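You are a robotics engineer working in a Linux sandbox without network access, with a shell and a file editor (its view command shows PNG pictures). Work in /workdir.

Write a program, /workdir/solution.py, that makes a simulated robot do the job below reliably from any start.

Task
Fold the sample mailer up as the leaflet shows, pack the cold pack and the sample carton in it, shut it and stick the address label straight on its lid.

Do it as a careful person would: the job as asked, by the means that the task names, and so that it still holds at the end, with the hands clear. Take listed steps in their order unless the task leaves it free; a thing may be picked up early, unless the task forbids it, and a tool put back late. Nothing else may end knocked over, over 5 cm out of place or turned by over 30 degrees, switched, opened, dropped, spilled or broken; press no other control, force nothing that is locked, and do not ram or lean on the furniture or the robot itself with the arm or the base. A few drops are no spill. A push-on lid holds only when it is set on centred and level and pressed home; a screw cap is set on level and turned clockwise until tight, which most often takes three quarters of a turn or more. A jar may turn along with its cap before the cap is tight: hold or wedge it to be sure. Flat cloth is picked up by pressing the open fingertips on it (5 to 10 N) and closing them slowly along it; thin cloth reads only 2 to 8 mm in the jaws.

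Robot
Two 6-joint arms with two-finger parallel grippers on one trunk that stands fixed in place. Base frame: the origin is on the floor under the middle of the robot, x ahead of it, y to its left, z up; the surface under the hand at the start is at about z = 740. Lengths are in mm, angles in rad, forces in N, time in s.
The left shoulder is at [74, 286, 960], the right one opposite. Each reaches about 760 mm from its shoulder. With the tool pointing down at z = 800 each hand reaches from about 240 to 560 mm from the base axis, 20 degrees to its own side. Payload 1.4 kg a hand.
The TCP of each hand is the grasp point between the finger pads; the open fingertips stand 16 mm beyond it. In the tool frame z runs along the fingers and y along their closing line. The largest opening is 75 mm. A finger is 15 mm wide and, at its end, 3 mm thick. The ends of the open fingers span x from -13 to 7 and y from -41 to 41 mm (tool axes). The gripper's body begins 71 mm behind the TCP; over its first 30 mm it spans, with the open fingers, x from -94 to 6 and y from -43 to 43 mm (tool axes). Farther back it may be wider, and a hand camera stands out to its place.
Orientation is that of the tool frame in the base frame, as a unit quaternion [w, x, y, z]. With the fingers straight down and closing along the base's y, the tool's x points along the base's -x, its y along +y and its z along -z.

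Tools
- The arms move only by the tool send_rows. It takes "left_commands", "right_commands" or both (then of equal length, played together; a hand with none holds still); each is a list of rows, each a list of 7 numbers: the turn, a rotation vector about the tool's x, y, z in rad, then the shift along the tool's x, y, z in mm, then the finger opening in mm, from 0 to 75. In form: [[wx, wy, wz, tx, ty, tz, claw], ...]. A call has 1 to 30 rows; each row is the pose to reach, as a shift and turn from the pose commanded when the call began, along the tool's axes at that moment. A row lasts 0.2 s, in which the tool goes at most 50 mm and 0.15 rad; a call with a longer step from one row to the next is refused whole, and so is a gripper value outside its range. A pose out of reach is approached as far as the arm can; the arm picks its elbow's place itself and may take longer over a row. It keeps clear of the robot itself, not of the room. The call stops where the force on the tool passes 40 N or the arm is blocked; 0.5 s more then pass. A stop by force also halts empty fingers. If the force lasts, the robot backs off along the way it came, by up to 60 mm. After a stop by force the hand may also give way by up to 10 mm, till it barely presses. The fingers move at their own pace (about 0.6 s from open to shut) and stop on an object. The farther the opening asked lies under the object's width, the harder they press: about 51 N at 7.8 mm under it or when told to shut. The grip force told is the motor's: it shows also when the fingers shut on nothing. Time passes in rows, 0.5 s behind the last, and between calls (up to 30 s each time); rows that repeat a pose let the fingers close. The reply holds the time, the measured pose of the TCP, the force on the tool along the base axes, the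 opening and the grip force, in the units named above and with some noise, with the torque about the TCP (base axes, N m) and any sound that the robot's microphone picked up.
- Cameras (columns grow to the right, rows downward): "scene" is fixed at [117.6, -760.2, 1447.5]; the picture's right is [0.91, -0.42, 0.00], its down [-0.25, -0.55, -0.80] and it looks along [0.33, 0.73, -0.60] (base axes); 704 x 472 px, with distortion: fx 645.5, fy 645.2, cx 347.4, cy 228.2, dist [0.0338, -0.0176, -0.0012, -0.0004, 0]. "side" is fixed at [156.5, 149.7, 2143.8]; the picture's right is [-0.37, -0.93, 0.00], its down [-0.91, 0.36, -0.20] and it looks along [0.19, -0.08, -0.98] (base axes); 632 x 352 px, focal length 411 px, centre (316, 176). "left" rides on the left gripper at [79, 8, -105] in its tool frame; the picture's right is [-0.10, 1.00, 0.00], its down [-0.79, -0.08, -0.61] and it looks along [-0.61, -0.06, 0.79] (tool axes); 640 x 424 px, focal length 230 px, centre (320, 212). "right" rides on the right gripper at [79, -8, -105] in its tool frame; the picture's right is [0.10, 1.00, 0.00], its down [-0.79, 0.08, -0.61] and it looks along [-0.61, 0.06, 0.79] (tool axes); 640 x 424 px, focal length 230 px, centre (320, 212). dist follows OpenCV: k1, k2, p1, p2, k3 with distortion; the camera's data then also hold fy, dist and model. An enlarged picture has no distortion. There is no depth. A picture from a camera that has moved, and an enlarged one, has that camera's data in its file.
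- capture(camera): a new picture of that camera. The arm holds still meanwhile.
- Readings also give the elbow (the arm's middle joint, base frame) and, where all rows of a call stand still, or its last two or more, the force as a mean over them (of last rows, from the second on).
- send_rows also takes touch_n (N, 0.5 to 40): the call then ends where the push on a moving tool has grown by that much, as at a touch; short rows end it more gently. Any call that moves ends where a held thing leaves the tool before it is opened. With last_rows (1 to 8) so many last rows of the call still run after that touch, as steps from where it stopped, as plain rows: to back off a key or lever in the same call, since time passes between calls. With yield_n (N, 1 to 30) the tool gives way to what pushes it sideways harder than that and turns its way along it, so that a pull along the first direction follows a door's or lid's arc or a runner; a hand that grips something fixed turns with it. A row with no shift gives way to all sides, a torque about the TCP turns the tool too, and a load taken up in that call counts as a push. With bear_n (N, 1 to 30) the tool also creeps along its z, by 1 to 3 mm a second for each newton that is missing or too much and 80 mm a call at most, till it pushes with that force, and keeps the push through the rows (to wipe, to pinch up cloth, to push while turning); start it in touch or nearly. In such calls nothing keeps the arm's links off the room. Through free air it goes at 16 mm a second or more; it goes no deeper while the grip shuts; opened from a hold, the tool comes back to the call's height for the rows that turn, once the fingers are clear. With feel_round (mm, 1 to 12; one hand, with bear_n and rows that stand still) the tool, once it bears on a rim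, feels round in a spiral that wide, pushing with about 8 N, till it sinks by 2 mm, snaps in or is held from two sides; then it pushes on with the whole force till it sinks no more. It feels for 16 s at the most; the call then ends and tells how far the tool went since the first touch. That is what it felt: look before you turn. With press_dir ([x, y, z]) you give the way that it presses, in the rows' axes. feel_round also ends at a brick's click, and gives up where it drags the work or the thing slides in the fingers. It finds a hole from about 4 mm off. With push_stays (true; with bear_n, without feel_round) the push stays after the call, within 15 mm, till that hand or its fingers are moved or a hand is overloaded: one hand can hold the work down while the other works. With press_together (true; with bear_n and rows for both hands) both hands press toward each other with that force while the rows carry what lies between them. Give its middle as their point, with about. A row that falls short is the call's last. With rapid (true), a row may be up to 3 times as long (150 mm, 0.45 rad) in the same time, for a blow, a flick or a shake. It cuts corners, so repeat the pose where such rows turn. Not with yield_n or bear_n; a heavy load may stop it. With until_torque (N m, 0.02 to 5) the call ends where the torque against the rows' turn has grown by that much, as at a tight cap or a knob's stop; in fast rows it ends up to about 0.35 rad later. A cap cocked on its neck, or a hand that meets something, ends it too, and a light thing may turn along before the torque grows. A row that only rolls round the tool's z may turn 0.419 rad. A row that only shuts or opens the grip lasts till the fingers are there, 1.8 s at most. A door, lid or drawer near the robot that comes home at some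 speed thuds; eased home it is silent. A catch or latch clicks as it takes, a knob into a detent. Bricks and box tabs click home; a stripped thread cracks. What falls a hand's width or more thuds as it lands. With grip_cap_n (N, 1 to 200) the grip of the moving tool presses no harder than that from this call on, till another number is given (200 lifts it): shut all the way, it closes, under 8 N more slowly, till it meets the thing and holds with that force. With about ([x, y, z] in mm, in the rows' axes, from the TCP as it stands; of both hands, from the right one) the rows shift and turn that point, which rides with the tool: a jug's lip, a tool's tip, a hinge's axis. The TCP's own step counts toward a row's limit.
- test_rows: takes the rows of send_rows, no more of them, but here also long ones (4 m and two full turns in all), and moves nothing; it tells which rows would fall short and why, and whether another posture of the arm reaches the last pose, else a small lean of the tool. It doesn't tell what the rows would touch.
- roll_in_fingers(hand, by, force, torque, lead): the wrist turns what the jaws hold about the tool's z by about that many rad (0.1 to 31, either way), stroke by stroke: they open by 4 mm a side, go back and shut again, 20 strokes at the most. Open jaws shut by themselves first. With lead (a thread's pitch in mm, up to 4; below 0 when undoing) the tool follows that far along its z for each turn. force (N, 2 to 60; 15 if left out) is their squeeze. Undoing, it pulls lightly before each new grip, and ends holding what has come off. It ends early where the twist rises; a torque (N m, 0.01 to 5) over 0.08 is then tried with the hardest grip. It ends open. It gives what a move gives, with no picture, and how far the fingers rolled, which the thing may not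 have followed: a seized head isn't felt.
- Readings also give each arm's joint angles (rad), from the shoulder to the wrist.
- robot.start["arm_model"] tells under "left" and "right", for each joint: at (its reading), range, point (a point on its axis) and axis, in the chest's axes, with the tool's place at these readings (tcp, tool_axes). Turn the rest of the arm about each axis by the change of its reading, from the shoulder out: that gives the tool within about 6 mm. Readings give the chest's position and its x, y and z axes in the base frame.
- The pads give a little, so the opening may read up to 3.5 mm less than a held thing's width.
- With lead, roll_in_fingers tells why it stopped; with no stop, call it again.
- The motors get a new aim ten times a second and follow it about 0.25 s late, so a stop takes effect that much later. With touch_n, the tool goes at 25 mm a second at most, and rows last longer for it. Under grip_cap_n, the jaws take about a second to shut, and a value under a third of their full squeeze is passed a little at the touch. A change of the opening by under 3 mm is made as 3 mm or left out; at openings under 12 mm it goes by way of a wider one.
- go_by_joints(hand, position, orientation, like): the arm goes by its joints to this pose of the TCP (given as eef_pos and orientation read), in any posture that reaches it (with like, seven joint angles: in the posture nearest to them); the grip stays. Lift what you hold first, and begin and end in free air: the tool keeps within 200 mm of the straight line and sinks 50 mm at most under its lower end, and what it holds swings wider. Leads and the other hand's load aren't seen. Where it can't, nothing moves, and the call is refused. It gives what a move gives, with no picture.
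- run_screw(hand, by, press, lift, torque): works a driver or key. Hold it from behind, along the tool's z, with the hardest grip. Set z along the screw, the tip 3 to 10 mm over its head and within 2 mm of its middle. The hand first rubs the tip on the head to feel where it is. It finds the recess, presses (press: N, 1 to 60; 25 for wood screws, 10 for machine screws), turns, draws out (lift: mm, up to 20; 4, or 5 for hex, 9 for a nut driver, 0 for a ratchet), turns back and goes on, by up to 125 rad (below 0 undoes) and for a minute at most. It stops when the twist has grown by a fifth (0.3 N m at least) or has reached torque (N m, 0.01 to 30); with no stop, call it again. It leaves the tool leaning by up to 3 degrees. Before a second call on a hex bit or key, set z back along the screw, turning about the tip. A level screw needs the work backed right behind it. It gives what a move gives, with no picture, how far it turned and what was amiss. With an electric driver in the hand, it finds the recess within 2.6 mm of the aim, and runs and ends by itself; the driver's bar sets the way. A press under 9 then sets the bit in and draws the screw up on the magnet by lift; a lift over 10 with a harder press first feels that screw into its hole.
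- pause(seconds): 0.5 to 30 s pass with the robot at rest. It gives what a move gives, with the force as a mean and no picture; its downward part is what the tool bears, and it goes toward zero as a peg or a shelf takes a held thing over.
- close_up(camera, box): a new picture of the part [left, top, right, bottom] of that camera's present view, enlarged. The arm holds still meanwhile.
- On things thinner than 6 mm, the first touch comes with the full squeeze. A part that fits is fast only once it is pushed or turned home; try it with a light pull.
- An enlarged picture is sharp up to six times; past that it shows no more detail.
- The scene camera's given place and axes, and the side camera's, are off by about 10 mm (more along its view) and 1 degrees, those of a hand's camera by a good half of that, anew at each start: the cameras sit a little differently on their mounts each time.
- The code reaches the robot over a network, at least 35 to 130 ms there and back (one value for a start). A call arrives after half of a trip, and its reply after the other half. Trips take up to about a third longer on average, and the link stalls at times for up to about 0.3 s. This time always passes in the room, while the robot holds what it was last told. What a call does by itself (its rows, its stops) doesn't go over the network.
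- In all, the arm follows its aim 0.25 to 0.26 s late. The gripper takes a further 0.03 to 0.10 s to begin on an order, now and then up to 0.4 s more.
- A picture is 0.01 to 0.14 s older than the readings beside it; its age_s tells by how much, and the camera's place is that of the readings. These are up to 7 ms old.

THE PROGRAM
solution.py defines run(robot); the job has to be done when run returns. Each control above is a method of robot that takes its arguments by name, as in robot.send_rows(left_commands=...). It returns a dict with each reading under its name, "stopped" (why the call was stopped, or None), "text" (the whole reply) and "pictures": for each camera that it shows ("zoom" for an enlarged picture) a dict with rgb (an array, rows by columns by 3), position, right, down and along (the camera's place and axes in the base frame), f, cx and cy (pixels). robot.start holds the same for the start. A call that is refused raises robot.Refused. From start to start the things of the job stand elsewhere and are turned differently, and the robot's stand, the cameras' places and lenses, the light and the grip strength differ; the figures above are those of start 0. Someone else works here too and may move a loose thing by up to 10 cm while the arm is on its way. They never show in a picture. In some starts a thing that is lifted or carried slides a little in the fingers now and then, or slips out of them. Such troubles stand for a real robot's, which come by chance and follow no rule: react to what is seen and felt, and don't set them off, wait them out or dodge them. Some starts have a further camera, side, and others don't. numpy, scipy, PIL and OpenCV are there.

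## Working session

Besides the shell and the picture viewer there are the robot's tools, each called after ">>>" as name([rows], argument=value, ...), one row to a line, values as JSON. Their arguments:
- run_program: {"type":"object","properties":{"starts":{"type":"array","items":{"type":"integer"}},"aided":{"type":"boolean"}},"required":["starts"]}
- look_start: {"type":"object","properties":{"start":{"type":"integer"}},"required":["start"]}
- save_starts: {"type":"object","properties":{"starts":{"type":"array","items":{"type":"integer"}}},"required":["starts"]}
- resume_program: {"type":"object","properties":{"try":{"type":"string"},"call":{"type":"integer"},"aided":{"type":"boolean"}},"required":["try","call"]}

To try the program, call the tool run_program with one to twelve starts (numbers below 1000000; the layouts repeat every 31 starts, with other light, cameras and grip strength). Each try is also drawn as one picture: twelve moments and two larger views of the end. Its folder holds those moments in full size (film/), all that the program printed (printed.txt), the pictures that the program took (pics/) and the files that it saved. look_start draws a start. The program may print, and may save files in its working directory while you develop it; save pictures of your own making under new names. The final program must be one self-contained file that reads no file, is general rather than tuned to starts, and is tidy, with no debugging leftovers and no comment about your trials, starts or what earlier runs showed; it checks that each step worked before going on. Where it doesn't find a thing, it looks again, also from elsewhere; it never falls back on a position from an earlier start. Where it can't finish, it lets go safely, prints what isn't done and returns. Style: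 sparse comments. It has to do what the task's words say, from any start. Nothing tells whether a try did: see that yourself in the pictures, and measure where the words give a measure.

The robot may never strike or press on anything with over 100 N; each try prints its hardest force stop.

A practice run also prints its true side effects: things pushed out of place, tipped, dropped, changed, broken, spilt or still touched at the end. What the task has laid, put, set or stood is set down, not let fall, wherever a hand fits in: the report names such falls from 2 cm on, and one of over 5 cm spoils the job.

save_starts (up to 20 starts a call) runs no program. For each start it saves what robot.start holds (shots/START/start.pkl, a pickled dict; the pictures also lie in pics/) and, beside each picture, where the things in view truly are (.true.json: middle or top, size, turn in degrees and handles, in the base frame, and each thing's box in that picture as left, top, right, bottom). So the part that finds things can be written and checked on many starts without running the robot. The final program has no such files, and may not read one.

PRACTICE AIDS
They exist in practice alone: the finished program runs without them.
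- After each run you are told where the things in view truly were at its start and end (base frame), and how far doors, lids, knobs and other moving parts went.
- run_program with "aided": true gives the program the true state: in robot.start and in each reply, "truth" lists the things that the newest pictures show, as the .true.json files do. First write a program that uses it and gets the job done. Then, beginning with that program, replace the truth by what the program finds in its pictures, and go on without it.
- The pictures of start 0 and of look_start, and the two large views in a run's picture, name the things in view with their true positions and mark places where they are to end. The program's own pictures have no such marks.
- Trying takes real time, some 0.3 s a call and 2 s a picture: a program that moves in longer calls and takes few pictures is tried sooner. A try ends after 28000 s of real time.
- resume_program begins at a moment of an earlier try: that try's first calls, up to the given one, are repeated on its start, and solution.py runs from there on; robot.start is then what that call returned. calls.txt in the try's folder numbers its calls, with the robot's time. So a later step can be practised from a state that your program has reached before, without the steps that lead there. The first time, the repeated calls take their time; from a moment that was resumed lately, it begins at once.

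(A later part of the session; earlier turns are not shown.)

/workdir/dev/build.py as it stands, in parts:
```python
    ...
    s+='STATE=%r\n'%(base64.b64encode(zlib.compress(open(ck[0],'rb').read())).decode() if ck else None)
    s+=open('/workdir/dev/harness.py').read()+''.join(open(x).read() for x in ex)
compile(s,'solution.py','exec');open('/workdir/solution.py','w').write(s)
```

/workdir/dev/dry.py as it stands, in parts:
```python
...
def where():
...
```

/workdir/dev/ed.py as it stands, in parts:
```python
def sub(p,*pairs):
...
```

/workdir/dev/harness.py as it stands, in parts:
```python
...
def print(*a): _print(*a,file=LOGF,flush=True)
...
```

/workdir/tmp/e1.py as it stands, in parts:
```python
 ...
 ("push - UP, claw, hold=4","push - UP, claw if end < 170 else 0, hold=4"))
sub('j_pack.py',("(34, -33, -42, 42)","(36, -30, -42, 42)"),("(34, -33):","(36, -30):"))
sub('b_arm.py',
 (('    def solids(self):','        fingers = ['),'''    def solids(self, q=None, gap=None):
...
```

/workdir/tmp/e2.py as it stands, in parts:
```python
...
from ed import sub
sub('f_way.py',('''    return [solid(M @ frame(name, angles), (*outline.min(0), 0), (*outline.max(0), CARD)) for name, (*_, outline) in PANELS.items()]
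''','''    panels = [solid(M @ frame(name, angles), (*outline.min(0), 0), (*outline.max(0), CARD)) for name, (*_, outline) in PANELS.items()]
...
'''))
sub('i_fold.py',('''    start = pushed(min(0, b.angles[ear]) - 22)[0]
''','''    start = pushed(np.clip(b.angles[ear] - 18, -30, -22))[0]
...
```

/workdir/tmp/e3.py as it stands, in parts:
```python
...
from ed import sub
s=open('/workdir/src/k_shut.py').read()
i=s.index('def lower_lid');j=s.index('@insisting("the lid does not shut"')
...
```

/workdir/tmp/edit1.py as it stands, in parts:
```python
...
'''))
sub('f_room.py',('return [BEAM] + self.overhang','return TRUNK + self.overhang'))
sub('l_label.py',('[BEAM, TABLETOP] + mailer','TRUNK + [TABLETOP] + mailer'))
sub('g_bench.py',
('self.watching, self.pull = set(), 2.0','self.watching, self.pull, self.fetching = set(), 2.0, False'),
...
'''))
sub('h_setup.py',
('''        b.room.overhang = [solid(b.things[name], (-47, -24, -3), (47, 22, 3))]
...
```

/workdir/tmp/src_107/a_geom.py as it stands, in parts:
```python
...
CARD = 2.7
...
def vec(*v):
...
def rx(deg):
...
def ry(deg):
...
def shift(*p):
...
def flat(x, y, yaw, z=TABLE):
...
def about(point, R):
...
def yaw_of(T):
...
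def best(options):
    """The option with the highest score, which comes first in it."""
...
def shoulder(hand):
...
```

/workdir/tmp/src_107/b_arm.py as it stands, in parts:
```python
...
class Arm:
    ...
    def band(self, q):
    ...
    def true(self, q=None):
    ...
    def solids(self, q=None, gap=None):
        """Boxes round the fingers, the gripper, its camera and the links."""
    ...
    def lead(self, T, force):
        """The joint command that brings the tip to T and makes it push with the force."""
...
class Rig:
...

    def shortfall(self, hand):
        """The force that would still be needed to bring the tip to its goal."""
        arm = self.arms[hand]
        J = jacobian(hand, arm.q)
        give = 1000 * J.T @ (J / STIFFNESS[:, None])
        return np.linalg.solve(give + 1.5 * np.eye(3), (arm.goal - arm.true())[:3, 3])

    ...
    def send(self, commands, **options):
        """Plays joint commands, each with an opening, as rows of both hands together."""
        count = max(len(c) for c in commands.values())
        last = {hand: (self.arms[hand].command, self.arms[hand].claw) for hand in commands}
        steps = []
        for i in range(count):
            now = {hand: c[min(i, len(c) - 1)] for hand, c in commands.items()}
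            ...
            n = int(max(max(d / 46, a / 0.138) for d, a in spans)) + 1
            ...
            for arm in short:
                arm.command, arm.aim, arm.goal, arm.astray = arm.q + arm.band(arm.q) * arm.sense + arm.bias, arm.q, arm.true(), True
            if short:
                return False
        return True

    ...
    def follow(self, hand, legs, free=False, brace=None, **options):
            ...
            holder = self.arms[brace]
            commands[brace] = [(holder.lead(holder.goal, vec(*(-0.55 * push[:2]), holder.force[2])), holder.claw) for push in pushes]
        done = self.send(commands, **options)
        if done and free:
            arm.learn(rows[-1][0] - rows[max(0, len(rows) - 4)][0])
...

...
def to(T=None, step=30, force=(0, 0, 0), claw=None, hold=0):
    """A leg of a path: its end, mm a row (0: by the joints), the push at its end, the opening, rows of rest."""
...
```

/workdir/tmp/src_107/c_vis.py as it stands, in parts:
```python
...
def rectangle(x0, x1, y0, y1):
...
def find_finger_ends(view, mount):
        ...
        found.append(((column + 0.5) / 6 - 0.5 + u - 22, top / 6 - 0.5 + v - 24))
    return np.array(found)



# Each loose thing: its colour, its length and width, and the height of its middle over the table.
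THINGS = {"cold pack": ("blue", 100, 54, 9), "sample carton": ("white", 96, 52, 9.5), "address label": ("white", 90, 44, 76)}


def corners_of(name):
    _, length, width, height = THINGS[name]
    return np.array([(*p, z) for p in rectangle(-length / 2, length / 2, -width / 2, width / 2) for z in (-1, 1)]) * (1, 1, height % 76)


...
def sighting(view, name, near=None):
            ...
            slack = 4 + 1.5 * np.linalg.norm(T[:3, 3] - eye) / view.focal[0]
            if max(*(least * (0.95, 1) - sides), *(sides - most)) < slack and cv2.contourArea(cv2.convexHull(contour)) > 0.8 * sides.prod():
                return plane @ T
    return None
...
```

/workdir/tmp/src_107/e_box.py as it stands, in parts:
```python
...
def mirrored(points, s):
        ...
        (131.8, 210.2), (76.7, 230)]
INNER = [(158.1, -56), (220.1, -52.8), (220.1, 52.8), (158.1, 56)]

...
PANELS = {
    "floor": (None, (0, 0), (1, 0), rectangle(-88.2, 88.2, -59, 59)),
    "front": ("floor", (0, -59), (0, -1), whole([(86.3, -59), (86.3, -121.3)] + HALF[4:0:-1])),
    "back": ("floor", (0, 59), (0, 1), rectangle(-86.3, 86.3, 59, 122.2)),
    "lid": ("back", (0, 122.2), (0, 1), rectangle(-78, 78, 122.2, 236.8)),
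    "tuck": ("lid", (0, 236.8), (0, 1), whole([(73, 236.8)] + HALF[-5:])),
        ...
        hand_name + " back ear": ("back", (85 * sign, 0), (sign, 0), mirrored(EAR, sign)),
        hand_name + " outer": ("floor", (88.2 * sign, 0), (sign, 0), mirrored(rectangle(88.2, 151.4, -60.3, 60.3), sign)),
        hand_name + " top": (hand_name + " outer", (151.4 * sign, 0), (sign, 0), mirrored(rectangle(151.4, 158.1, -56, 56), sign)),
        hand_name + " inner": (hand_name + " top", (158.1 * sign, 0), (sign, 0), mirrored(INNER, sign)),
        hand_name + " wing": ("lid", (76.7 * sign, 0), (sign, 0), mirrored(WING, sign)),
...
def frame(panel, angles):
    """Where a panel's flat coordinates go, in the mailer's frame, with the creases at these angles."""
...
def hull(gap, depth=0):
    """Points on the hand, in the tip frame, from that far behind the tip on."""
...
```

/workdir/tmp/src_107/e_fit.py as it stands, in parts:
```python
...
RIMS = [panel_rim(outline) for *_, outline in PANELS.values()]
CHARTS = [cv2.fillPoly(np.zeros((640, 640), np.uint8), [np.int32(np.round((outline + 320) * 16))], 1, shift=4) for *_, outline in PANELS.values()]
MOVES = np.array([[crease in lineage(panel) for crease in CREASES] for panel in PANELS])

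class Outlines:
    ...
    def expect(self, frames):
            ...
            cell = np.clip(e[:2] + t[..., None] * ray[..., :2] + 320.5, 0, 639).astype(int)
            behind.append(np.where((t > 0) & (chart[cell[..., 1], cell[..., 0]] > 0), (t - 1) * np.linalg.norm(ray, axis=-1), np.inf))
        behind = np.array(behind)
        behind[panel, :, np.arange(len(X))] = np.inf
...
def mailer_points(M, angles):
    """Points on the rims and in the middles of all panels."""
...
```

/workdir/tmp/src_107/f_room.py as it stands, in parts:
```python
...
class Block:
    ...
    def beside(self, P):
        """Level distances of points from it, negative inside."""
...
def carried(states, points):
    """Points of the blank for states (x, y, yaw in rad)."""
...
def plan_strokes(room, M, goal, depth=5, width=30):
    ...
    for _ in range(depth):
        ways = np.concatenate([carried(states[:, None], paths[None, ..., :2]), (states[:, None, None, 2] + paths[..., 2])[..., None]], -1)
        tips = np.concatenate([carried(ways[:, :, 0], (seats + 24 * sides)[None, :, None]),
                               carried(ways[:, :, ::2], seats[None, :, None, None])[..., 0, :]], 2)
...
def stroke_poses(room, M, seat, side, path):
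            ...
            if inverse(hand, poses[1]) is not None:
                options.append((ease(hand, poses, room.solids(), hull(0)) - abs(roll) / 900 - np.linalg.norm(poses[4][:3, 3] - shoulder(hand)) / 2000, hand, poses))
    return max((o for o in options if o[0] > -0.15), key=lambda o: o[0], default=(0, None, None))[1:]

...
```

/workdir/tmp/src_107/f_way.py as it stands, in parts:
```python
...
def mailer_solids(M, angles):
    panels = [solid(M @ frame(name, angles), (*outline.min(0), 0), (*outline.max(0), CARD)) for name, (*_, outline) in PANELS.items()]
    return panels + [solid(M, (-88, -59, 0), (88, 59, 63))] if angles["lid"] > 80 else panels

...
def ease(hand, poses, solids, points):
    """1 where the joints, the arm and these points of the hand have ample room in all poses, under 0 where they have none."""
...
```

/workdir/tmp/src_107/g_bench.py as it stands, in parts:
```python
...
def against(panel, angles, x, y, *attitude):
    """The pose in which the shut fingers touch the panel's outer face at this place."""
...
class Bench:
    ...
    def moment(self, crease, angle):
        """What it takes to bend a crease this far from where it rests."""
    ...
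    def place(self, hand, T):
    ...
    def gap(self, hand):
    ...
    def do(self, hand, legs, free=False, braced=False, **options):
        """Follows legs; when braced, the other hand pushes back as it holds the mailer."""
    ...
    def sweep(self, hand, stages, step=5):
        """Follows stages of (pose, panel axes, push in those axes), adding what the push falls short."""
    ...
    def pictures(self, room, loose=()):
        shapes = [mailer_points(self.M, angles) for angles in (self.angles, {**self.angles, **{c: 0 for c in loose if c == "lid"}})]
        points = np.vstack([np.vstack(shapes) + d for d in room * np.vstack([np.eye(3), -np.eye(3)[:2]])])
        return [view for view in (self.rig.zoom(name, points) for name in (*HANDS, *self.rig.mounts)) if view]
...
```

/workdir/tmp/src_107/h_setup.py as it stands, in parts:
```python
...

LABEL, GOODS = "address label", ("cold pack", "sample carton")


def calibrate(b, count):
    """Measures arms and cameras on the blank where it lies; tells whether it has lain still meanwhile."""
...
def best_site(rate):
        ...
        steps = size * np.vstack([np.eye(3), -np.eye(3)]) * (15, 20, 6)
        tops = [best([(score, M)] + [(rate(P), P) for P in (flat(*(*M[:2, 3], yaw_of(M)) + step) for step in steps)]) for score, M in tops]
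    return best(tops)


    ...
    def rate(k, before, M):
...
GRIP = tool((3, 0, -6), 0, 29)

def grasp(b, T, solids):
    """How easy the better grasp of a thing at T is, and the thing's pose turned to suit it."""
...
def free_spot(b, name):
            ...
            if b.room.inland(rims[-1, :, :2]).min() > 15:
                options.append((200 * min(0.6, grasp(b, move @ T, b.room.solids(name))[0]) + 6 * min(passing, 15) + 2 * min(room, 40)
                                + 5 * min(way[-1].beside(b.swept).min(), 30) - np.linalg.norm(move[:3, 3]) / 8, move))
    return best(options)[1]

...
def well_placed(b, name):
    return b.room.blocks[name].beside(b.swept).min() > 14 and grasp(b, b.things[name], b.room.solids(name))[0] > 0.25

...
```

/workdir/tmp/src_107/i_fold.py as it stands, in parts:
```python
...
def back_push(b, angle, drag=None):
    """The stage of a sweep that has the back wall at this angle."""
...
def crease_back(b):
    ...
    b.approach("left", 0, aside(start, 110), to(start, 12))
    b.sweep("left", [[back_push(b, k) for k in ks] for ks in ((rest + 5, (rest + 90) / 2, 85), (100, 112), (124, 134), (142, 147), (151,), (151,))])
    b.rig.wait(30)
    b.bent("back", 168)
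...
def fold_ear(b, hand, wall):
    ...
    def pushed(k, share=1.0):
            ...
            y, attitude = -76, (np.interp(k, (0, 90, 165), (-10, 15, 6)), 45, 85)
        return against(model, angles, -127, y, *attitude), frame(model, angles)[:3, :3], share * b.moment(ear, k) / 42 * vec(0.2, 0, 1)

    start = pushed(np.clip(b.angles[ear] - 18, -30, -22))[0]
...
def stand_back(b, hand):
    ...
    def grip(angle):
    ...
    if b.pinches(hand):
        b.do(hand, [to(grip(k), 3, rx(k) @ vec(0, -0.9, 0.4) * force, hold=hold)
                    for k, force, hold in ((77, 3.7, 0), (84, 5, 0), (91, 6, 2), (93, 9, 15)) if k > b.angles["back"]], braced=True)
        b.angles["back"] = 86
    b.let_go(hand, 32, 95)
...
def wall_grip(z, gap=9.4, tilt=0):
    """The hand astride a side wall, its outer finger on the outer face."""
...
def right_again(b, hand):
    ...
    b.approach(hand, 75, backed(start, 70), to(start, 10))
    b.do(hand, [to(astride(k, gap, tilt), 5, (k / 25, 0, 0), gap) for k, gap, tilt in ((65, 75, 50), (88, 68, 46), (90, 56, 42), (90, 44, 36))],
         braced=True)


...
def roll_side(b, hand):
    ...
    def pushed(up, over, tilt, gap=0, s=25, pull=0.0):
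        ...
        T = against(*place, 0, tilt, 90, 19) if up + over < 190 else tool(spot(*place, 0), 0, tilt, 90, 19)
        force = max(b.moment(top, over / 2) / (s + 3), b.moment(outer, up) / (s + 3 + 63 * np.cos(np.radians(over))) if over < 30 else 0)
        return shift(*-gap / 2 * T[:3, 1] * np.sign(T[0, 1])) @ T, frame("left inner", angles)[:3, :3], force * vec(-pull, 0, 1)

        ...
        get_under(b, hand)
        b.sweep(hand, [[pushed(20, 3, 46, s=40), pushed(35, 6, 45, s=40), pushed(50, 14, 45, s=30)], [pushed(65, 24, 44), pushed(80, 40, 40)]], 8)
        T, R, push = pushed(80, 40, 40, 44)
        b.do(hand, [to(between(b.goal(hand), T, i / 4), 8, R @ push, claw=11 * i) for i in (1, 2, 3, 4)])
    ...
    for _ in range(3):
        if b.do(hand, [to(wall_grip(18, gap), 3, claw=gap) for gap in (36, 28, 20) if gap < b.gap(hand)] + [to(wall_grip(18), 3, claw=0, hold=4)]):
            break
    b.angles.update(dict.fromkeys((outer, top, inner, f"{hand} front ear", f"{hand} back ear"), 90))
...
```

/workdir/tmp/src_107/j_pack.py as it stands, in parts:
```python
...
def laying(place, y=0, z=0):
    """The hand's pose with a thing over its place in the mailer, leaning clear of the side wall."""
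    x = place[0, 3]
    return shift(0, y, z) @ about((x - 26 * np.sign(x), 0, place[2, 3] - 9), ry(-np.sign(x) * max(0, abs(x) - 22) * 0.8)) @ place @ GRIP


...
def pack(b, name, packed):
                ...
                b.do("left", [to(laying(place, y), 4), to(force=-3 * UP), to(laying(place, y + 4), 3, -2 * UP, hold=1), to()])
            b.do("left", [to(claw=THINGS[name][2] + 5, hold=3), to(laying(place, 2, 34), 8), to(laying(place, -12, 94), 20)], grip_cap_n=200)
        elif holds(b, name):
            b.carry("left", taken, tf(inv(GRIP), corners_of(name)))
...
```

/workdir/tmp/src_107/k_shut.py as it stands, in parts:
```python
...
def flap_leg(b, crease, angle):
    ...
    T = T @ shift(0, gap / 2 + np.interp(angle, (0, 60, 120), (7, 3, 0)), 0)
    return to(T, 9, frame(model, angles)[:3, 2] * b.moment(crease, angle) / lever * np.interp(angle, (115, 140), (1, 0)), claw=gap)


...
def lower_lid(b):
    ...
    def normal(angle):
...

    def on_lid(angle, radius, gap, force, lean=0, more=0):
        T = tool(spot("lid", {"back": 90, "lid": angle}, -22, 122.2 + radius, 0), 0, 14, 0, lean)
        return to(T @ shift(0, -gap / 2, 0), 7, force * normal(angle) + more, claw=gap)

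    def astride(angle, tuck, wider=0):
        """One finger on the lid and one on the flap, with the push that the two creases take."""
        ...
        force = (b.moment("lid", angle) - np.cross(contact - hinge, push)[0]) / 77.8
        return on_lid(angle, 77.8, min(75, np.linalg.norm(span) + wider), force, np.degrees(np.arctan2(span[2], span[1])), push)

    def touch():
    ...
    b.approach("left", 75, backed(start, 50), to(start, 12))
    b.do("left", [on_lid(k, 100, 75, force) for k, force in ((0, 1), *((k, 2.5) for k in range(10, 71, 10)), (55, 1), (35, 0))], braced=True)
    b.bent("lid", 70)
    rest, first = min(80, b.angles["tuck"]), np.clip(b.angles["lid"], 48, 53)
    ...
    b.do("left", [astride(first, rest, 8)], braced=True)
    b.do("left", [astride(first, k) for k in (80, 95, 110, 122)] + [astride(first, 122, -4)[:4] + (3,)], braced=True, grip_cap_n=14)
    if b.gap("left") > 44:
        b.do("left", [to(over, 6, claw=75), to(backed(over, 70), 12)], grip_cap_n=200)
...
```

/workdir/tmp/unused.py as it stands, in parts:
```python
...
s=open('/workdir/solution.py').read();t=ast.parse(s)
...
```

```bash
cd /workdir; grep -n 'grasp(b' src/*.py dev/*.py | head -20; cat > tmp/tidy1.py <<'E'
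import sys; sys.path.insert(0,'/workdir/dev')
from ed import sub
sub('b_arm.py',
("""                arm.command, arm.aim, arm.goal, arm.astray = arm.q + arm.band(arm.q) * arm.sense + arm.bias, arm.q, arm.true(), True
""","""                arm.command = arm.q + arm.band(arm.q) * arm.sense + arm.bias
                arm.aim, arm.goal, arm.astray = arm.q, arm.true(), True
"""),
("""            commands[brace] = [(holder.lead(holder.goal, vec(*(-0.55 * push[:2]), holder.force[2])), holder.claw) for push in pushes]
""","""            commands[brace] = [(holder.lead(holder.goal, vec(*(-0.55 * push[:2]), holder.force[2])), holder.claw)
                               for push in pushes]
"""))
sub('c_vis.py',
("""    return np.array(found)



# Each loose""","""    return np.array(found)


# Each loose"""),
("""THINGS = {"cold pack": ("blue", 100, 54, 9), "sample carton": ("white", 96, 52, 9.5), "address label": ("white", 90, 44, 76)}
""","""LABEL, GOODS = "address label", ("cold pack", "sample carton")
THINGS = {"cold pack": ("blue", 100, 54, 9), "sample carton": ("white", 96, 52, 9.5), LABEL: ("white", 90, 44, 76)}
"""),
("""    return np.array([(*p, z) for p in rectangle(-length / 2, length / 2, -width / 2, width / 2) for z in (-1, 1)]) * (1, 1, height % 76)
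""","""    half = height if name in GOODS else 0
    return np.array([(*p, z) for p in rectangle(-length / 2, length / 2, -width / 2, width / 2) for z in (-half, half)])
"""),
("""            if max(*(least * (0.95, 1) - sides), *(sides - most)) < slack and cv2.contourArea(cv2.convexHull(contour)) > 0.8 * sides.prod():
""","""            square = cv2.contourArea(cv2.convexHull(contour)) > 0.8 * sides.prod()
            if square and max(*(least * (0.95, 1) - sides), *(sides - most)) < slack:
"""))
sub('h_setup.py',("""LABEL, GOODS = "address label", ("cold pack", "sample carton")


""",""),
("""        tops = [best([(score, M)] + [(rate(P), P) for P in (flat(*(*M[:2, 3], yaw_of(M)) + step) for step in steps)]) for score, M in tops]
""","""        tops = [best([(score, M)] + [(rate(P), P) for P in (flat(*(*M[:2, 3], yaw_of(M)) + step) for step in steps)])
                for score, M in tops]
"""),
("""                options.append((200 * min(0.6, grasp(b, move @ T, b.room.solids(name))[0]) + 6 * min(passing, 15) + 2 * min(room, 40)
                                + 5 * min(way[-1].beside(b.swept).min(), 30) - np.linalg.norm(move[:3, 3]) / 8, move))
""","""                easy, clear = grasp(move @ T, b.room.solids(name))[0], way[-1].beside(b.swept).min()
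                options.append((200 * min(0.6, easy) + 6 * min(passing, 15) + 2 * min(room, 40) + 5 * min(clear, 30)
                                - np.linalg.norm(move[:3, 3]) / 8, move))
"""),
("def grasp(b, T, solids)","def grasp(T, solids)"),("grasp(b, b.things","grasp(b.things"))
sub('e_box.py',
("""        hand_name + " top": (hand_name + " outer", (151.4 * sign, 0), (sign, 0), mirrored(rectangle(151.4, 158.1, -56, 56), sign)),
""","""        hand_name + " top": (hand_name + " outer", (151.4 * sign, 0), (sign, 0), mirrored(TOP, sign)),
"""),
("mirrored(rectangle(88.2, 151.4, -60.3, 60.3), sign)","mirrored(OUTER, sign)"),
("INNER = [","OUTER, TOP = rectangle(88.2, 151.4, -60.3, 60.3), rectangle(151.4, 158.1, -56, 56)\nINNER = ["))
sub('e_fit.py',
("""1, shift=4) for *_, outline in PANELS.values()]""","""1, shift=4)
          for *_, outline in PANELS.values()]"""),
("""            behind.append(np.where((t > 0) & (chart[cell[..., 1], cell[..., 0]] > 0), (t - 1) * np.linalg.norm(ray, axis=-1), np.inf))
""","""            hit = (t > 0) & (chart[cell[..., 1], cell[..., 0]] > 0)
            behind.append(np.where(hit, (t - 1) * np.linalg.norm(ray, axis=-1), np.inf))
"""))
sub('f_room.py',
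("""        ways = np.concatenate([carried(states[:, None], paths[None, ..., :2]), (states[:, None, None, 2] + paths[..., 2])[..., None]], -1)
""","""        yaws = states[:, None, None, 2] + paths[..., 2]
        ways = np.concatenate([carried(states[:, None], paths[None, ..., :2]), yaws[..., None]], -1)
"""),
("""                options.append((ease(hand, poses, room.solids(), hull(0)) - abs(roll) / 900 - np.linalg.norm(poses[4][:3, 3] - shoulder(hand)) / 2000, hand, poses))
""","""                far = np.linalg.norm(poses[4][:3, 3] - shoulder(hand))
                options.append((ease(hand, poses, room.solids(), hull(0)) - abs(roll) / 900 - far / 2000, hand, poses))
"""))
sub('f_way.py',
("""(*outline.max(0), CARD)) for name, (*_, outline) in PANELS.items()]""","""(*outline.max(0), CARD))
              for name, (*_, outline) in PANELS.items()]"""))
sub('g_bench.py',
("""        shapes = [mailer_points(self.M, angles) for angles in (self.angles, {**self.angles, **{c: 0 for c in loose if c == "lid"}})]
""","""        sprung = {**self.angles, "lid": 0} if "lid" in loose else self.angles
        shapes = [mailer_points(self.M, angles) for angles in (self.angles, sprung)]
"""),
("""    def shortfall(self, hand):
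        return np.zeros(3)""","""    def shortfall(self, _):
        return np.zeros(3)"""))
sub('i_fold.py',
("""    b.sweep("left", [[back_push(b, k) for k in ks] for ks in ((rest + 5, (rest + 90) / 2, 85), (100, 112), (124, 134), (142, 147), (151,), (151,))])
""","""    strokes = (rest + 5, (rest + 90) / 2, 85), (100, 112), (124, 134), (142, 147), (151,), (151,)
    b.sweep("left", [[back_push(b, k) for k in ks] for ks in strokes])
"""),
("""        return against(model, angles, -127, y, *attitude), frame(model, angles)[:3, :3], share * b.moment(ear, k) / 42 * vec(0.2, 0, 1)
""","""        push = share * b.moment(ear, k) / 42 * vec(0.2, 0, 1)
        return against(model, angles, -127, y, *attitude), frame(model, angles)[:3, :3], push
"""),
("""        b.do(hand, [to(grip(k), 3, rx(k) @ vec(0, -0.9, 0.4) * force, hold=hold)
                    for k, force, hold in ((77, 3.7, 0), (84, 5, 0), (91, 6, 2), (93, 9, 15)) if k > b.angles["back"]], braced=True)
""","""        pulls = (77, 3.7, 0), (84, 5, 0), (91, 6, 2), (93, 9, 15)
        b.do(hand, [to(grip(k), 3, rx(k) @ vec(0, -0.9, 0.4) * force, hold=hold)
                    for k, force, hold in pulls if k > b.angles["back"]], braced=True)
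"""),
("""    b.do(hand, [to(astride(k, gap, tilt), 5, (k / 25, 0, 0), gap) for k, gap, tilt in ((65, 75, 50), (88, 68, 46), (90, 56, 42), (90, 44, 36))],
         braced=True)
""","""    stages = (65, 75, 50), (88, 68, 46), (90, 56, 42), (90, 44, 36)
    b.do(hand, [to(astride(k, gap, tilt), 5, (k / 25, 0, 0), gap) for k, gap, tilt in stages], braced=True)
"""),
("""        force = max(b.moment(top, over / 2) / (s + 3), b.moment(outer, up) / (s + 3 + 63 * np.cos(np.radians(over))) if over < 30 else 0)
""","""        raising = b.moment(outer, up) / (s + 3 + 63 * np.cos(np.radians(over))) if over < 30 else 0
        force = max(b.moment(top, over / 2) / (s + 3), raising)
"""),
("""pushed(50, 14, 45, s=30)], [pushed(65, 24, 44), pushed(80, 40, 40)]], 8)""","""pushed(50, 14, 45, s=30)],
                       [pushed(65, 24, 44), pushed(80, 40, 40)]], 8)"""),
("""        if b.do(hand, [to(wall_grip(18, gap), 3, claw=gap) for gap in (36, 28, 20) if gap < b.gap(hand)] + [to(wall_grip(18), 3, claw=0, hold=4)]):
""","""        closing = [to(wall_grip(18, gap), 3, claw=gap) for gap in (36, 28, 20) if gap < b.gap(hand)]
        if b.do(hand, closing + [to(wall_grip(18), 3, claw=0, hold=4)]):
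"""))
sub('j_pack.py',
("grasp(b, b.things","grasp(b.things"),
("""    return shift(0, y, z) @ about((x - 26 * np.sign(x), 0, place[2, 3] - 9), ry(-np.sign(x) * max(0, abs(x) - 22) * 0.8)) @ place @ GRIP
""","""    lean = ry(-np.sign(x) * max(0, abs(x) - 22) * 0.8)
    return shift(0, y, z) @ about((x - 26 * np.sign(x), 0, place[2, 3] - 9), lean) @ place @ GRIP
"""),
("""to(laying(place, 2, 34), 8), to(laying(place, -12, 94), 20)], grip_cap_n=200)""","""to(laying(place, 2, 34), 8),
                          to(laying(place, -12, 94), 20)], grip_cap_n=200)"""))
sub('k_shut.py',
("""    return to(T, 9, frame(model, angles)[:3, 2] * b.moment(crease, angle) / lever * np.interp(angle, (115, 140), (1, 0)), claw=gap)
""","""    force = b.moment(crease, angle) / lever * np.interp(angle, (115, 140), (1, 0))
    return to(T, 9, frame(model, angles)[:3, 2] * force, claw=gap)
"""),
("""    b.do("left", [on_lid(k, 100, 75, force) for k, force in ((0, 1), *((k, 2.5) for k in range(10, 71, 10)), (55, 1), (35, 0))], braced=True)
""","""    creasing = (0, 1), *((k, 2.5) for k in range(10, 71, 10)), (55, 1), (35, 0)
    b.do("left", [on_lid(k, 100, 75, force) for k, force in creasing], braced=True)
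"""),
("""    b.do("left", [astride(first, k) for k in (80, 95, 110, 122)] + [astride(first, 122, -4)[:4] + (3,)], braced=True, grip_cap_n=14)
""","""    pinching = [astride(first, k) for k in (80, 95, 110, 122)] + [astride(first, 122, -4, hold=3)]
    b.do("left", pinching, braced=True, grip_cap_n=14)
"""),
("def on_lid(angle, radius, gap, force, lean=0, more=0):","def on_lid(angle, radius, gap, force, lean=0, more=0, hold=0):"),
("force * normal(angle) + more, claw=gap)","force * normal(angle) + more, gap, hold)"),
("def astride(angle, tuck, wider=0):","def astride(angle, tuck, wider=0, hold=0):"),
("""        return on_lid(angle, 77.8, min(75, np.linalg.norm(span) + wider), force, np.degrees(np.arctan2(span[2], span[1])), push)
""","""        lean = np.degrees(np.arctan2(span[2], span[1]))
        return on_lid(angle, 77.8, min(75, np.linalg.norm(span) + wider), force, lean, push, hold)
"""))
E
python tmp/tidy1.py; python dev/build.py; python tmp/unused.py; grep -n '.\{131,\}' src/*.py; grep -n 'grasp(' src/*.py; diff -r tmp/src_107 src | grep -c '^[<>]'; python -c "
import sys;sys.path.insert(0,'/workdir');import solution as s;print(s.corners_of(s.LABEL)[:2],s.corners_of('cold pack')[:2], 'TOP' in dir(s))"; grep -n '\bTOP\b\|\bOUTER\b' src/*.py; sed -n 1,8p src/h_setup.py
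```

```text
src/h_setup.py:146:def grasp(b, T, solids):
src/h_setup.py:166:                options.append((200 * min(0.6, grasp(b, move @ T, b.room.solids(name))[0]) + 6 * min(passing, 15) + 2 * min(room, 40)
src/h_setup.py:185:    return b.room.blocks[name].beside(b.swept).min() > 14 and grasp(b, b.things[name], b.room.solids(name))[0] > 0.25
src/j_pack.py:17:    easy, T = grasp(b, b.things[name], b.solids("left", name))
dev/t_way.py:8:    easy,T=grasp(b,b.things[name],b.solids('left',name))
src/h_setup.py:144:def grasp(T, solids):
src/h_setup.py:164:                easy, clear = grasp(move @ T, b.room.solids(name))[0], way[-1].beside(b.swept).min()
src/h_setup.py:184:    return b.room.blocks[name].beside(b.swept).min() > 14 and grasp(b.things[name], b.room.solids(name))[0] > 0.25
src/j_pack.py:17:    easy, T = grasp(b.things[name], b.solids("left", name))
104
[[-45. -22.   0.]
 [-45. -22.   0.]] [[-50. -27.  -9.]
 [-50. -27.   9.]] True
src/e_box.py:16:OUTER, TOP = rectangle(88.2, 151.4, -60.3, 60.3), rectangle(151.4, 158.1, -56, 56)
src/e_box.py:31:        hand_name + " outer": ("floor", (88.2 * sign, 0), (sign, 0), mirrored(OUTER, sign)),
src/e_box.py:32:        hand_name + " top": (hand_name + " outer", (151.4 * sign, 0), (sign, 0), mirrored(TOP, sign)),


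# ---------------------------------------------------------------- making ready

def calibrate(b, count):
    """Measures arms and cameras on the blank where it lies; tells whether it has lain still meanwhile."""
    b.survey.moved(b.M)
    b.survey.add_fixed()
```

```bash
cd /workdir; python dev/build.py; rm -rf tmp/src_108; cp -r src tmp/src_108; cp solution.py tmp/solution_108.py; grep -c 'truth\|FLAGS\|open(' solution.py; grep -n 'open(' solution.py
```

```text
3
485:    def open(self):
690:        shown = view.open() * (1 - cv2.dilate(view.mask("card"), np.ones((3, 3))))
914:        self.card, self.open = view.mask("card"), view.open()
```

>>> run_program(starts=[93,95,97,100,101,102,104,105,106,113,115,119], aided=false)

```text
start 93: the program ran to its end; ended at 1323 s after 693 calls; force stops 0; side effects: none; picture: runs/108_start93/film.png
truly, at the start (base frame, mm): sample mailer middle [392.0, -102.0, 741.0], turned -89.0 degrees; cold pack middle [280.0, 188.0, 749.0], turned -86.0 degrees; sample mailer inside top [396.0, -102.0, 743.0], turned -89.0 degrees; sample carton middle [521.0, 118.0, 749.0], turned -172.0 degrees; address label middle [537.0, -322.0, 816.0], turned -70.0 degrees; sample mailer left inner wall middle [388.0, 87.0, 741.0], turned to 0.0 degrees (shut 90.0, open 0.0); sample mailer left wall top middle [389.0, 53.0, 741.0], turned to 0.0 degrees (shut 90.0, open 0.0); sample mailer left front ear middle [300.0, 7.0, 741.0], turned to -0.0 degrees (shut 90.0, open 0.0); sample mailer left outer wall middle [389.0, 18.0, 741.0], turned to -0.0 degrees (shut 90.0, open 0.0); sample mailer front wall middle [302.0, -104.0, 741.0], turned to 0.0 degrees (shut 90.0, open 0.0); sample mailer right front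 ear middle [306.0, -215.0, 741.0], turned to -0.0 degrees (shut 90.0, open 0.0); sample mailer right outer wall middle [395.0, -222.0, 741.0], turned to -0.0 degrees (shut 90.0, open 0.0); sample mailer right wall top middle [396.0, -257.0, 741.0], turned to 0.0 degrees (shut 90.0, open 0.0); sample mailer left back ear middle [479.0, 11.0, 741.0], turned to 0.0 degrees (shut 90.0, open 0.0); sample mailer right inner wall middle [397.0, -291.0, 741.0], turned to 0.0 degrees (shut 90.0, open 0.0); sample mailer back wall middle [483.0, -100.0, 741.0], turned to -0.0 degrees (shut 90.0, open 0.0)
truly, at the end (base frame, mm): sample mailer middle [389.0, 70.0, 741.0], turned -76.0 degrees; cold pack middle [400.0, 35.0, 752.0], turned 14.0 degrees; sample mailer inside top [393.0, 71.0, 743.0], turned -76.0 degrees; sample carton middle [390.0, 98.0, 752.0], turned -165.0 degrees; address label middle [393.0, 60.0, 804.0], turned -77.0 degrees; sample mailer left wall top middle [368.0, 152.0, 805.0], turned to 89.5 degrees (shut 90.0, open 0.0); sample mailer left outer wall middle [367.0, 156.0, 773.0], turned to 89.6 degrees (shut 90.0, open 0.0); sample mailer left front ear middle [336.0, 144.0, 772.0], turned to 89.5 degrees (shut 90.0, open 0.0); sample mailer left inner wall middle [369.0, 149.0, 774.0], turned to 89.9 degrees (shut 90.0, open 0.0); sample mailer left back ear middle [400.0, 160.0, 771.0], turned to 89.5 degrees (shut 90.0, open 0.0); sample mailer left lid wing middle [372.0, 140.0, 779.0], turned to 103.2 degrees (shut 90.0, open 0.0); label feeder middle [594.0, -301.0, 777.0], turned -70.0 degrees
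truly, parts that move: sample mailer left inner wall turns from 90 (shut) to 0 (open) degrees: 0 at the start, 0 to 110.9 on the way, 89.9 at the end; sample mailer left wall top turns from 90 (shut) to 0 (open) degrees: 0 at the start, 0 to 90.9 on the way, 89.5 at the end; sample mailer left front ear turns from 90 (shut) to 0 (open) degrees: -0 at the start, -0 to 172 on the way, 89.5 at the end; sample mailer left outer wall turns from 90 (shut) to 0 (open) degrees: -0 at the start, -7.7 to 90.6 on the way, 89.6 at the end; sample mailer front wall turns from 90 (shut) to 0 (open) degrees: 0 at the start, 0 to 90.3 on the way, 89.4 at the end; sample mailer right front ear turns from 90 (shut) to 0 (open) degrees: -0 at the start, -0 to 172 on the way, 89.5 at the end; sample mailer right outer wall turns from 90 (shut) to 0 (open) degrees: -0 at the start, -0 to 90.5 on the way, 89.6 at the end; sample mailer right wall top turns from 90 (shut) to 0 (open) degrees: 0 at the start, -0.3 to 99.5 on the way, 89.6 at the end

start 95: the program ran to its end; ended at 1291 s after 666 calls; force stops 0; side effects: none; picture: runs/108_start95/film.png
truly, at the start (base frame, mm): sample mailer middle [453.0, 106.0, 741.0], turned -95.0 degrees; cold pack middle [661.0, 385.0, 749.0], turned 107.0 degrees; sample mailer inside top [457.0, 106.0, 743.0], turned -95.0 degrees; sample carton middle [370.0, 441.0, 749.0], turned -147.0 degrees; address label middle [457.0, -328.0, 816.0], turned -52.0 degrees; sample mailer right front ear middle [355.0, 3.0, 741.0], turned to -0.0 degrees (shut 90.0, open 0.0); sample mailer left front ear middle [373.0, 224.0, 741.0], turned to -0.0 degrees (shut 90.0, open 0.0); sample mailer front wall middle [363.0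, 113.0, 741.0], turned to 0.0 degrees (shut 90.0, open 0.0); sample mailer right wall top middle [440.0, -48.0, 741.0], turned to 0.0 degrees (shut 90.0, open 0.0); sample mailer right inner wall middle [438.0, -82.0, 741.0], turned to 0.0 degrees (shut 90.0, open 0.0); sample mailer right outer wall middle [443.0, -14.0, 741.0], turned to -0.0 degrees (shut 90.0, open 0.0); sample mailer left wall top middle [466.0, 260.0, 741.0], turned to 0.0 degrees (shut 90.0, open 0.0); sample mailer left outer wall middle [463.0, 226.0, 741.0], turned to -0.0 degrees (shut 90.0, open 0.0); sample mailer left inner wall middle [469.0, 295.0, 741.0], turned to 0.0 degrees (shut 90.0, open 0.0); sample mailer right back ear middle [533.0, -12.0, 741.0], turned to 0.0 degrees (shut 90.0, open 0.0); sample mailer left back ear middle [551.0, 210.0, 741.0], turned to 0.0 degrees (shut 90.0, open 0.0)
truly, at the end (base frame, mm): sample mailer middle [406.0, 114.0, 741.0], turned -75.0 degrees; cold pack middle [419.0, 81.0, 752.0], turned -166.0 degrees; sample mailer inside top [410.0, 115.0, 743.0], turned -75.0 degrees; sample carton middle [405.0, 145.0, 752.0], turned -162.0 degrees; address label middle [415.0, 94.0, 804.0], turned -74.0 degrees; sample mailer left wall top middle [384.0, 196.0, 805.0], turned to 90.3 degrees (shut 90.0, open 0.0); sample mailer left front ear middle [352.0, 188.0, 772.0], turned to 89.5 degrees (shut 90.0, open 0.0); sample mailer left outer wall middle [383.0, 200.0, 773.0], turned to 89.6 degrees (shut 90.0, open 0.0); sample mailer left inner wall middle [385.0, 193.0, 773.0], turned to 89.0 degrees (shut 90.0, open 0.0); sample mailer left lid wing middle [388.0, 183.0, 779.0], turned to 103.2 degrees (shut 90.0, open 0.0); sample mailer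 left back ear middle [415.0, 204.0, 771.0], turned to 89.5 degrees (shut 90.0, open 0.0); label feeder middle [500.0, -291.0, 777.0], turned -54.0 degrees; sample mailer lid middle [406.0, 114.0, 802.0], turned to 91.1 degrees (shut 90.0, open 0.0); sample mailer front wall middle [348.0, 99.0, 773.0], turned to 89.2 degrees (shut 90.0, open 0.0); sample mailer tuck flap middle [351.0, 100.0, 772.0], turned to 88.5 degrees (shut 90.0, open 0.0)
truly, parts that move: sample mailer right front ear turns from 90 (shut) to 0 (open) degrees: -0 at the start, -0 to 172 on the way, 89.6 at the end; sample mailer left front ear turns from 90 (shut) to 0 (open) degrees: -0 at the start, -0 to 172 on the way, 89.5 at the end; sample mailer front wall turns from 90 (shut) to 0 (open) degrees: 0 at the start, 0 to 90.6 on the way, 89.2 at the end; sample mailer right wall top turns from 90 (shut) to 0 (open) degrees: 0 at the start, -0.3 to 99.5 on the way, 90.2 at the end; sample mailer right inner wall turns from 90 (shut) to 0 (open) degrees: 0 at the start, 0 to 110.1 on the way, 89.2 at the end; sample mailer right outer wall turns from 90 (shut) to 0 (open) degrees: -0 at the start, -0 to 90.5 on the way, 89.6 at the end; sample mailer left wall top turns from 90 (shut) to 0 (open) degrees: 0 at the start, 0 to 94.6 on the way, 90.3 at the end; sample mailer left outer wall turns from 90 (shut) to 0 (open) degrees: -0 at the start, -8.1 to 90.6 on the way, 89.6 at the end

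start 97: the program ran to its end; ended at 1345 s after 707 calls; force stops 0; side effects: none; picture: runs/108_start97/film.png
truly, at the start (base frame, mm): sample mailer middle [474.0, 64.0, 741.0], turned 138.0 degrees; cold pack middle [613.0, 269.0, 749.0], turned -15.0 degrees; sample mailer inside top [471.0, 61.0, 743.0], turned 138.0 degrees; sample carton middle [504.0, 356.0, 749.0], turned 10.0 degrees; address label middle [655.0, -391.0, 816.0], turned -56.0 degrees; sample mailer right wall top middle [358.0, 167.0, 741.0], turned to 0.0 degrees (shut 90.0, open 0.0); sample mailer right inner wall middle [332.0, 189.0, 741.0], turned to 0.0 degrees (shut 90.0, open 0.0); sample mailer right lid wing middle [279.0, -4.0, 741.0], turned to 0.0 degrees (shut 90.0, open 0.0); sample mailer right outer wall middle [384.0, 144.0, 741.0], turned to -0.0 degrees (shut 90.0, open 0.0); sample mailer tuck flap middle [299.0, -134.0, 741.0], turned to -0.0 degrees (shut 90.0, open 0.0); sample mailer lid middle [355.0, -70.0, 741.0], turned to -0.0 degrees (shut 90.0, open 0.0); sample mailer right front ear middle [450.0, 205.0, 741.0], turned to -0.0 degrees (shut 90.0, open 0.0); sample mailer right back ear middle [332.0, 71.0, 741.0], turned to 0.0 degrees (shut 90.0, open 0.0); sample mailer back wall middle [414.0, -4.0, 741.0], turned to -0.0 degrees (shut 90.0, open 0.0); sample mailer front wall middle [534.0, 132.0, 741.0], turned to 0.0 degrees (shut 90.0, open 0.0); sample mailer left lid wing middle [430.0, -137.0, 741.0], turned to 0.0 degrees (shut 90.0, open 0.0)
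truly, at the end (base frame, mm): sample mailer middle [389.0, 89.0, 741.0], turned -75.0 degrees; cold pack middle [400.0, 53.0, 752.0], turned 15.0 degrees; sample mailer inside top [393.0, 90.0, 743.0], turned -75.0 degrees; sample carton middle [386.0, 116.0, 752.0], turned 15.0 degrees; address label middle [393.0, 72.0, 804.0], turned -72.0 degrees; sample mailer left wall top middle [367.0, 172.0, 805.0], turned to 89.1 degrees (shut 90.0, open 0.0); sample mailer left outer wall middle [366.0, 175.0, 773.0], turned to 89.6 degrees (shut 90.0, open 0.0); sample mailer left front ear middle [335.0, 163.0, 772.0], turned to 89.5 degrees (shut 90.0, open 0.0); sample mailer left inner wall middle [368.0, 168.0, 774.0], turned to 90.3 degrees (shut 90.0, open 0.0); sample mailer left back ear middle [398.0, 180.0, 771.0], turned to 89.5 degrees (shut 90.0, open 0.0); sample mailer left lid wing middle [371.0, 159.0, 779.0], turned to 103.2 degrees (shut 90.0, open 0.0); sample mailer lid middle [390.0, 89.0, 802.0], turned to 91.1 degrees (shut 90.0, open 0.0)
truly, parts that move: sample mailer right wall top turns from 90 (shut) to 0 (open) degrees: 0 at the start, -0.3 to 99.4 on the way, 90.3 at the end; sample mailer right inner wall turns from 90 (shut) to 0 (open) degrees: 0 at the start, 0 to 109.1 on the way, 89.1 at the end; sample mailer right lid wing turns from 90 (shut) to 0 (open) degrees: 0 at the start, -0.5 to 150.7 on the way, 89.1 at the end; sample mailer right outer wall turns from 90 (shut) to 0 (open) degrees: -0 at the start, -0 to 90.4 on the way, 89.6 at the end; sample mailer tuck flap turns from 90 (shut) to 0 (open) degrees: -0 at the start, -0 to 139.6 on the way, 88.5 at the end; sample mailer lid turns from 90 (shut) to 0 (open) degrees: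 -0 at the start, -1 to 91.2 on the way, 91.1 at the end; sample mailer right front ear turns from 90 (shut) to 0 (open) degrees: -0 at the start, -0 to 172 on the way, 89.5 at the end; sample mailer right back ear turns from 90 (shut) to 0 (open) degrees: 0 at the start, -40.9 to 172 on the way, 89.5 at the end

start 100: the program ran to its end; ended at 1335 s after 706 calls; force stops 0; side effects: none; picture: runs/108_start100/film.png
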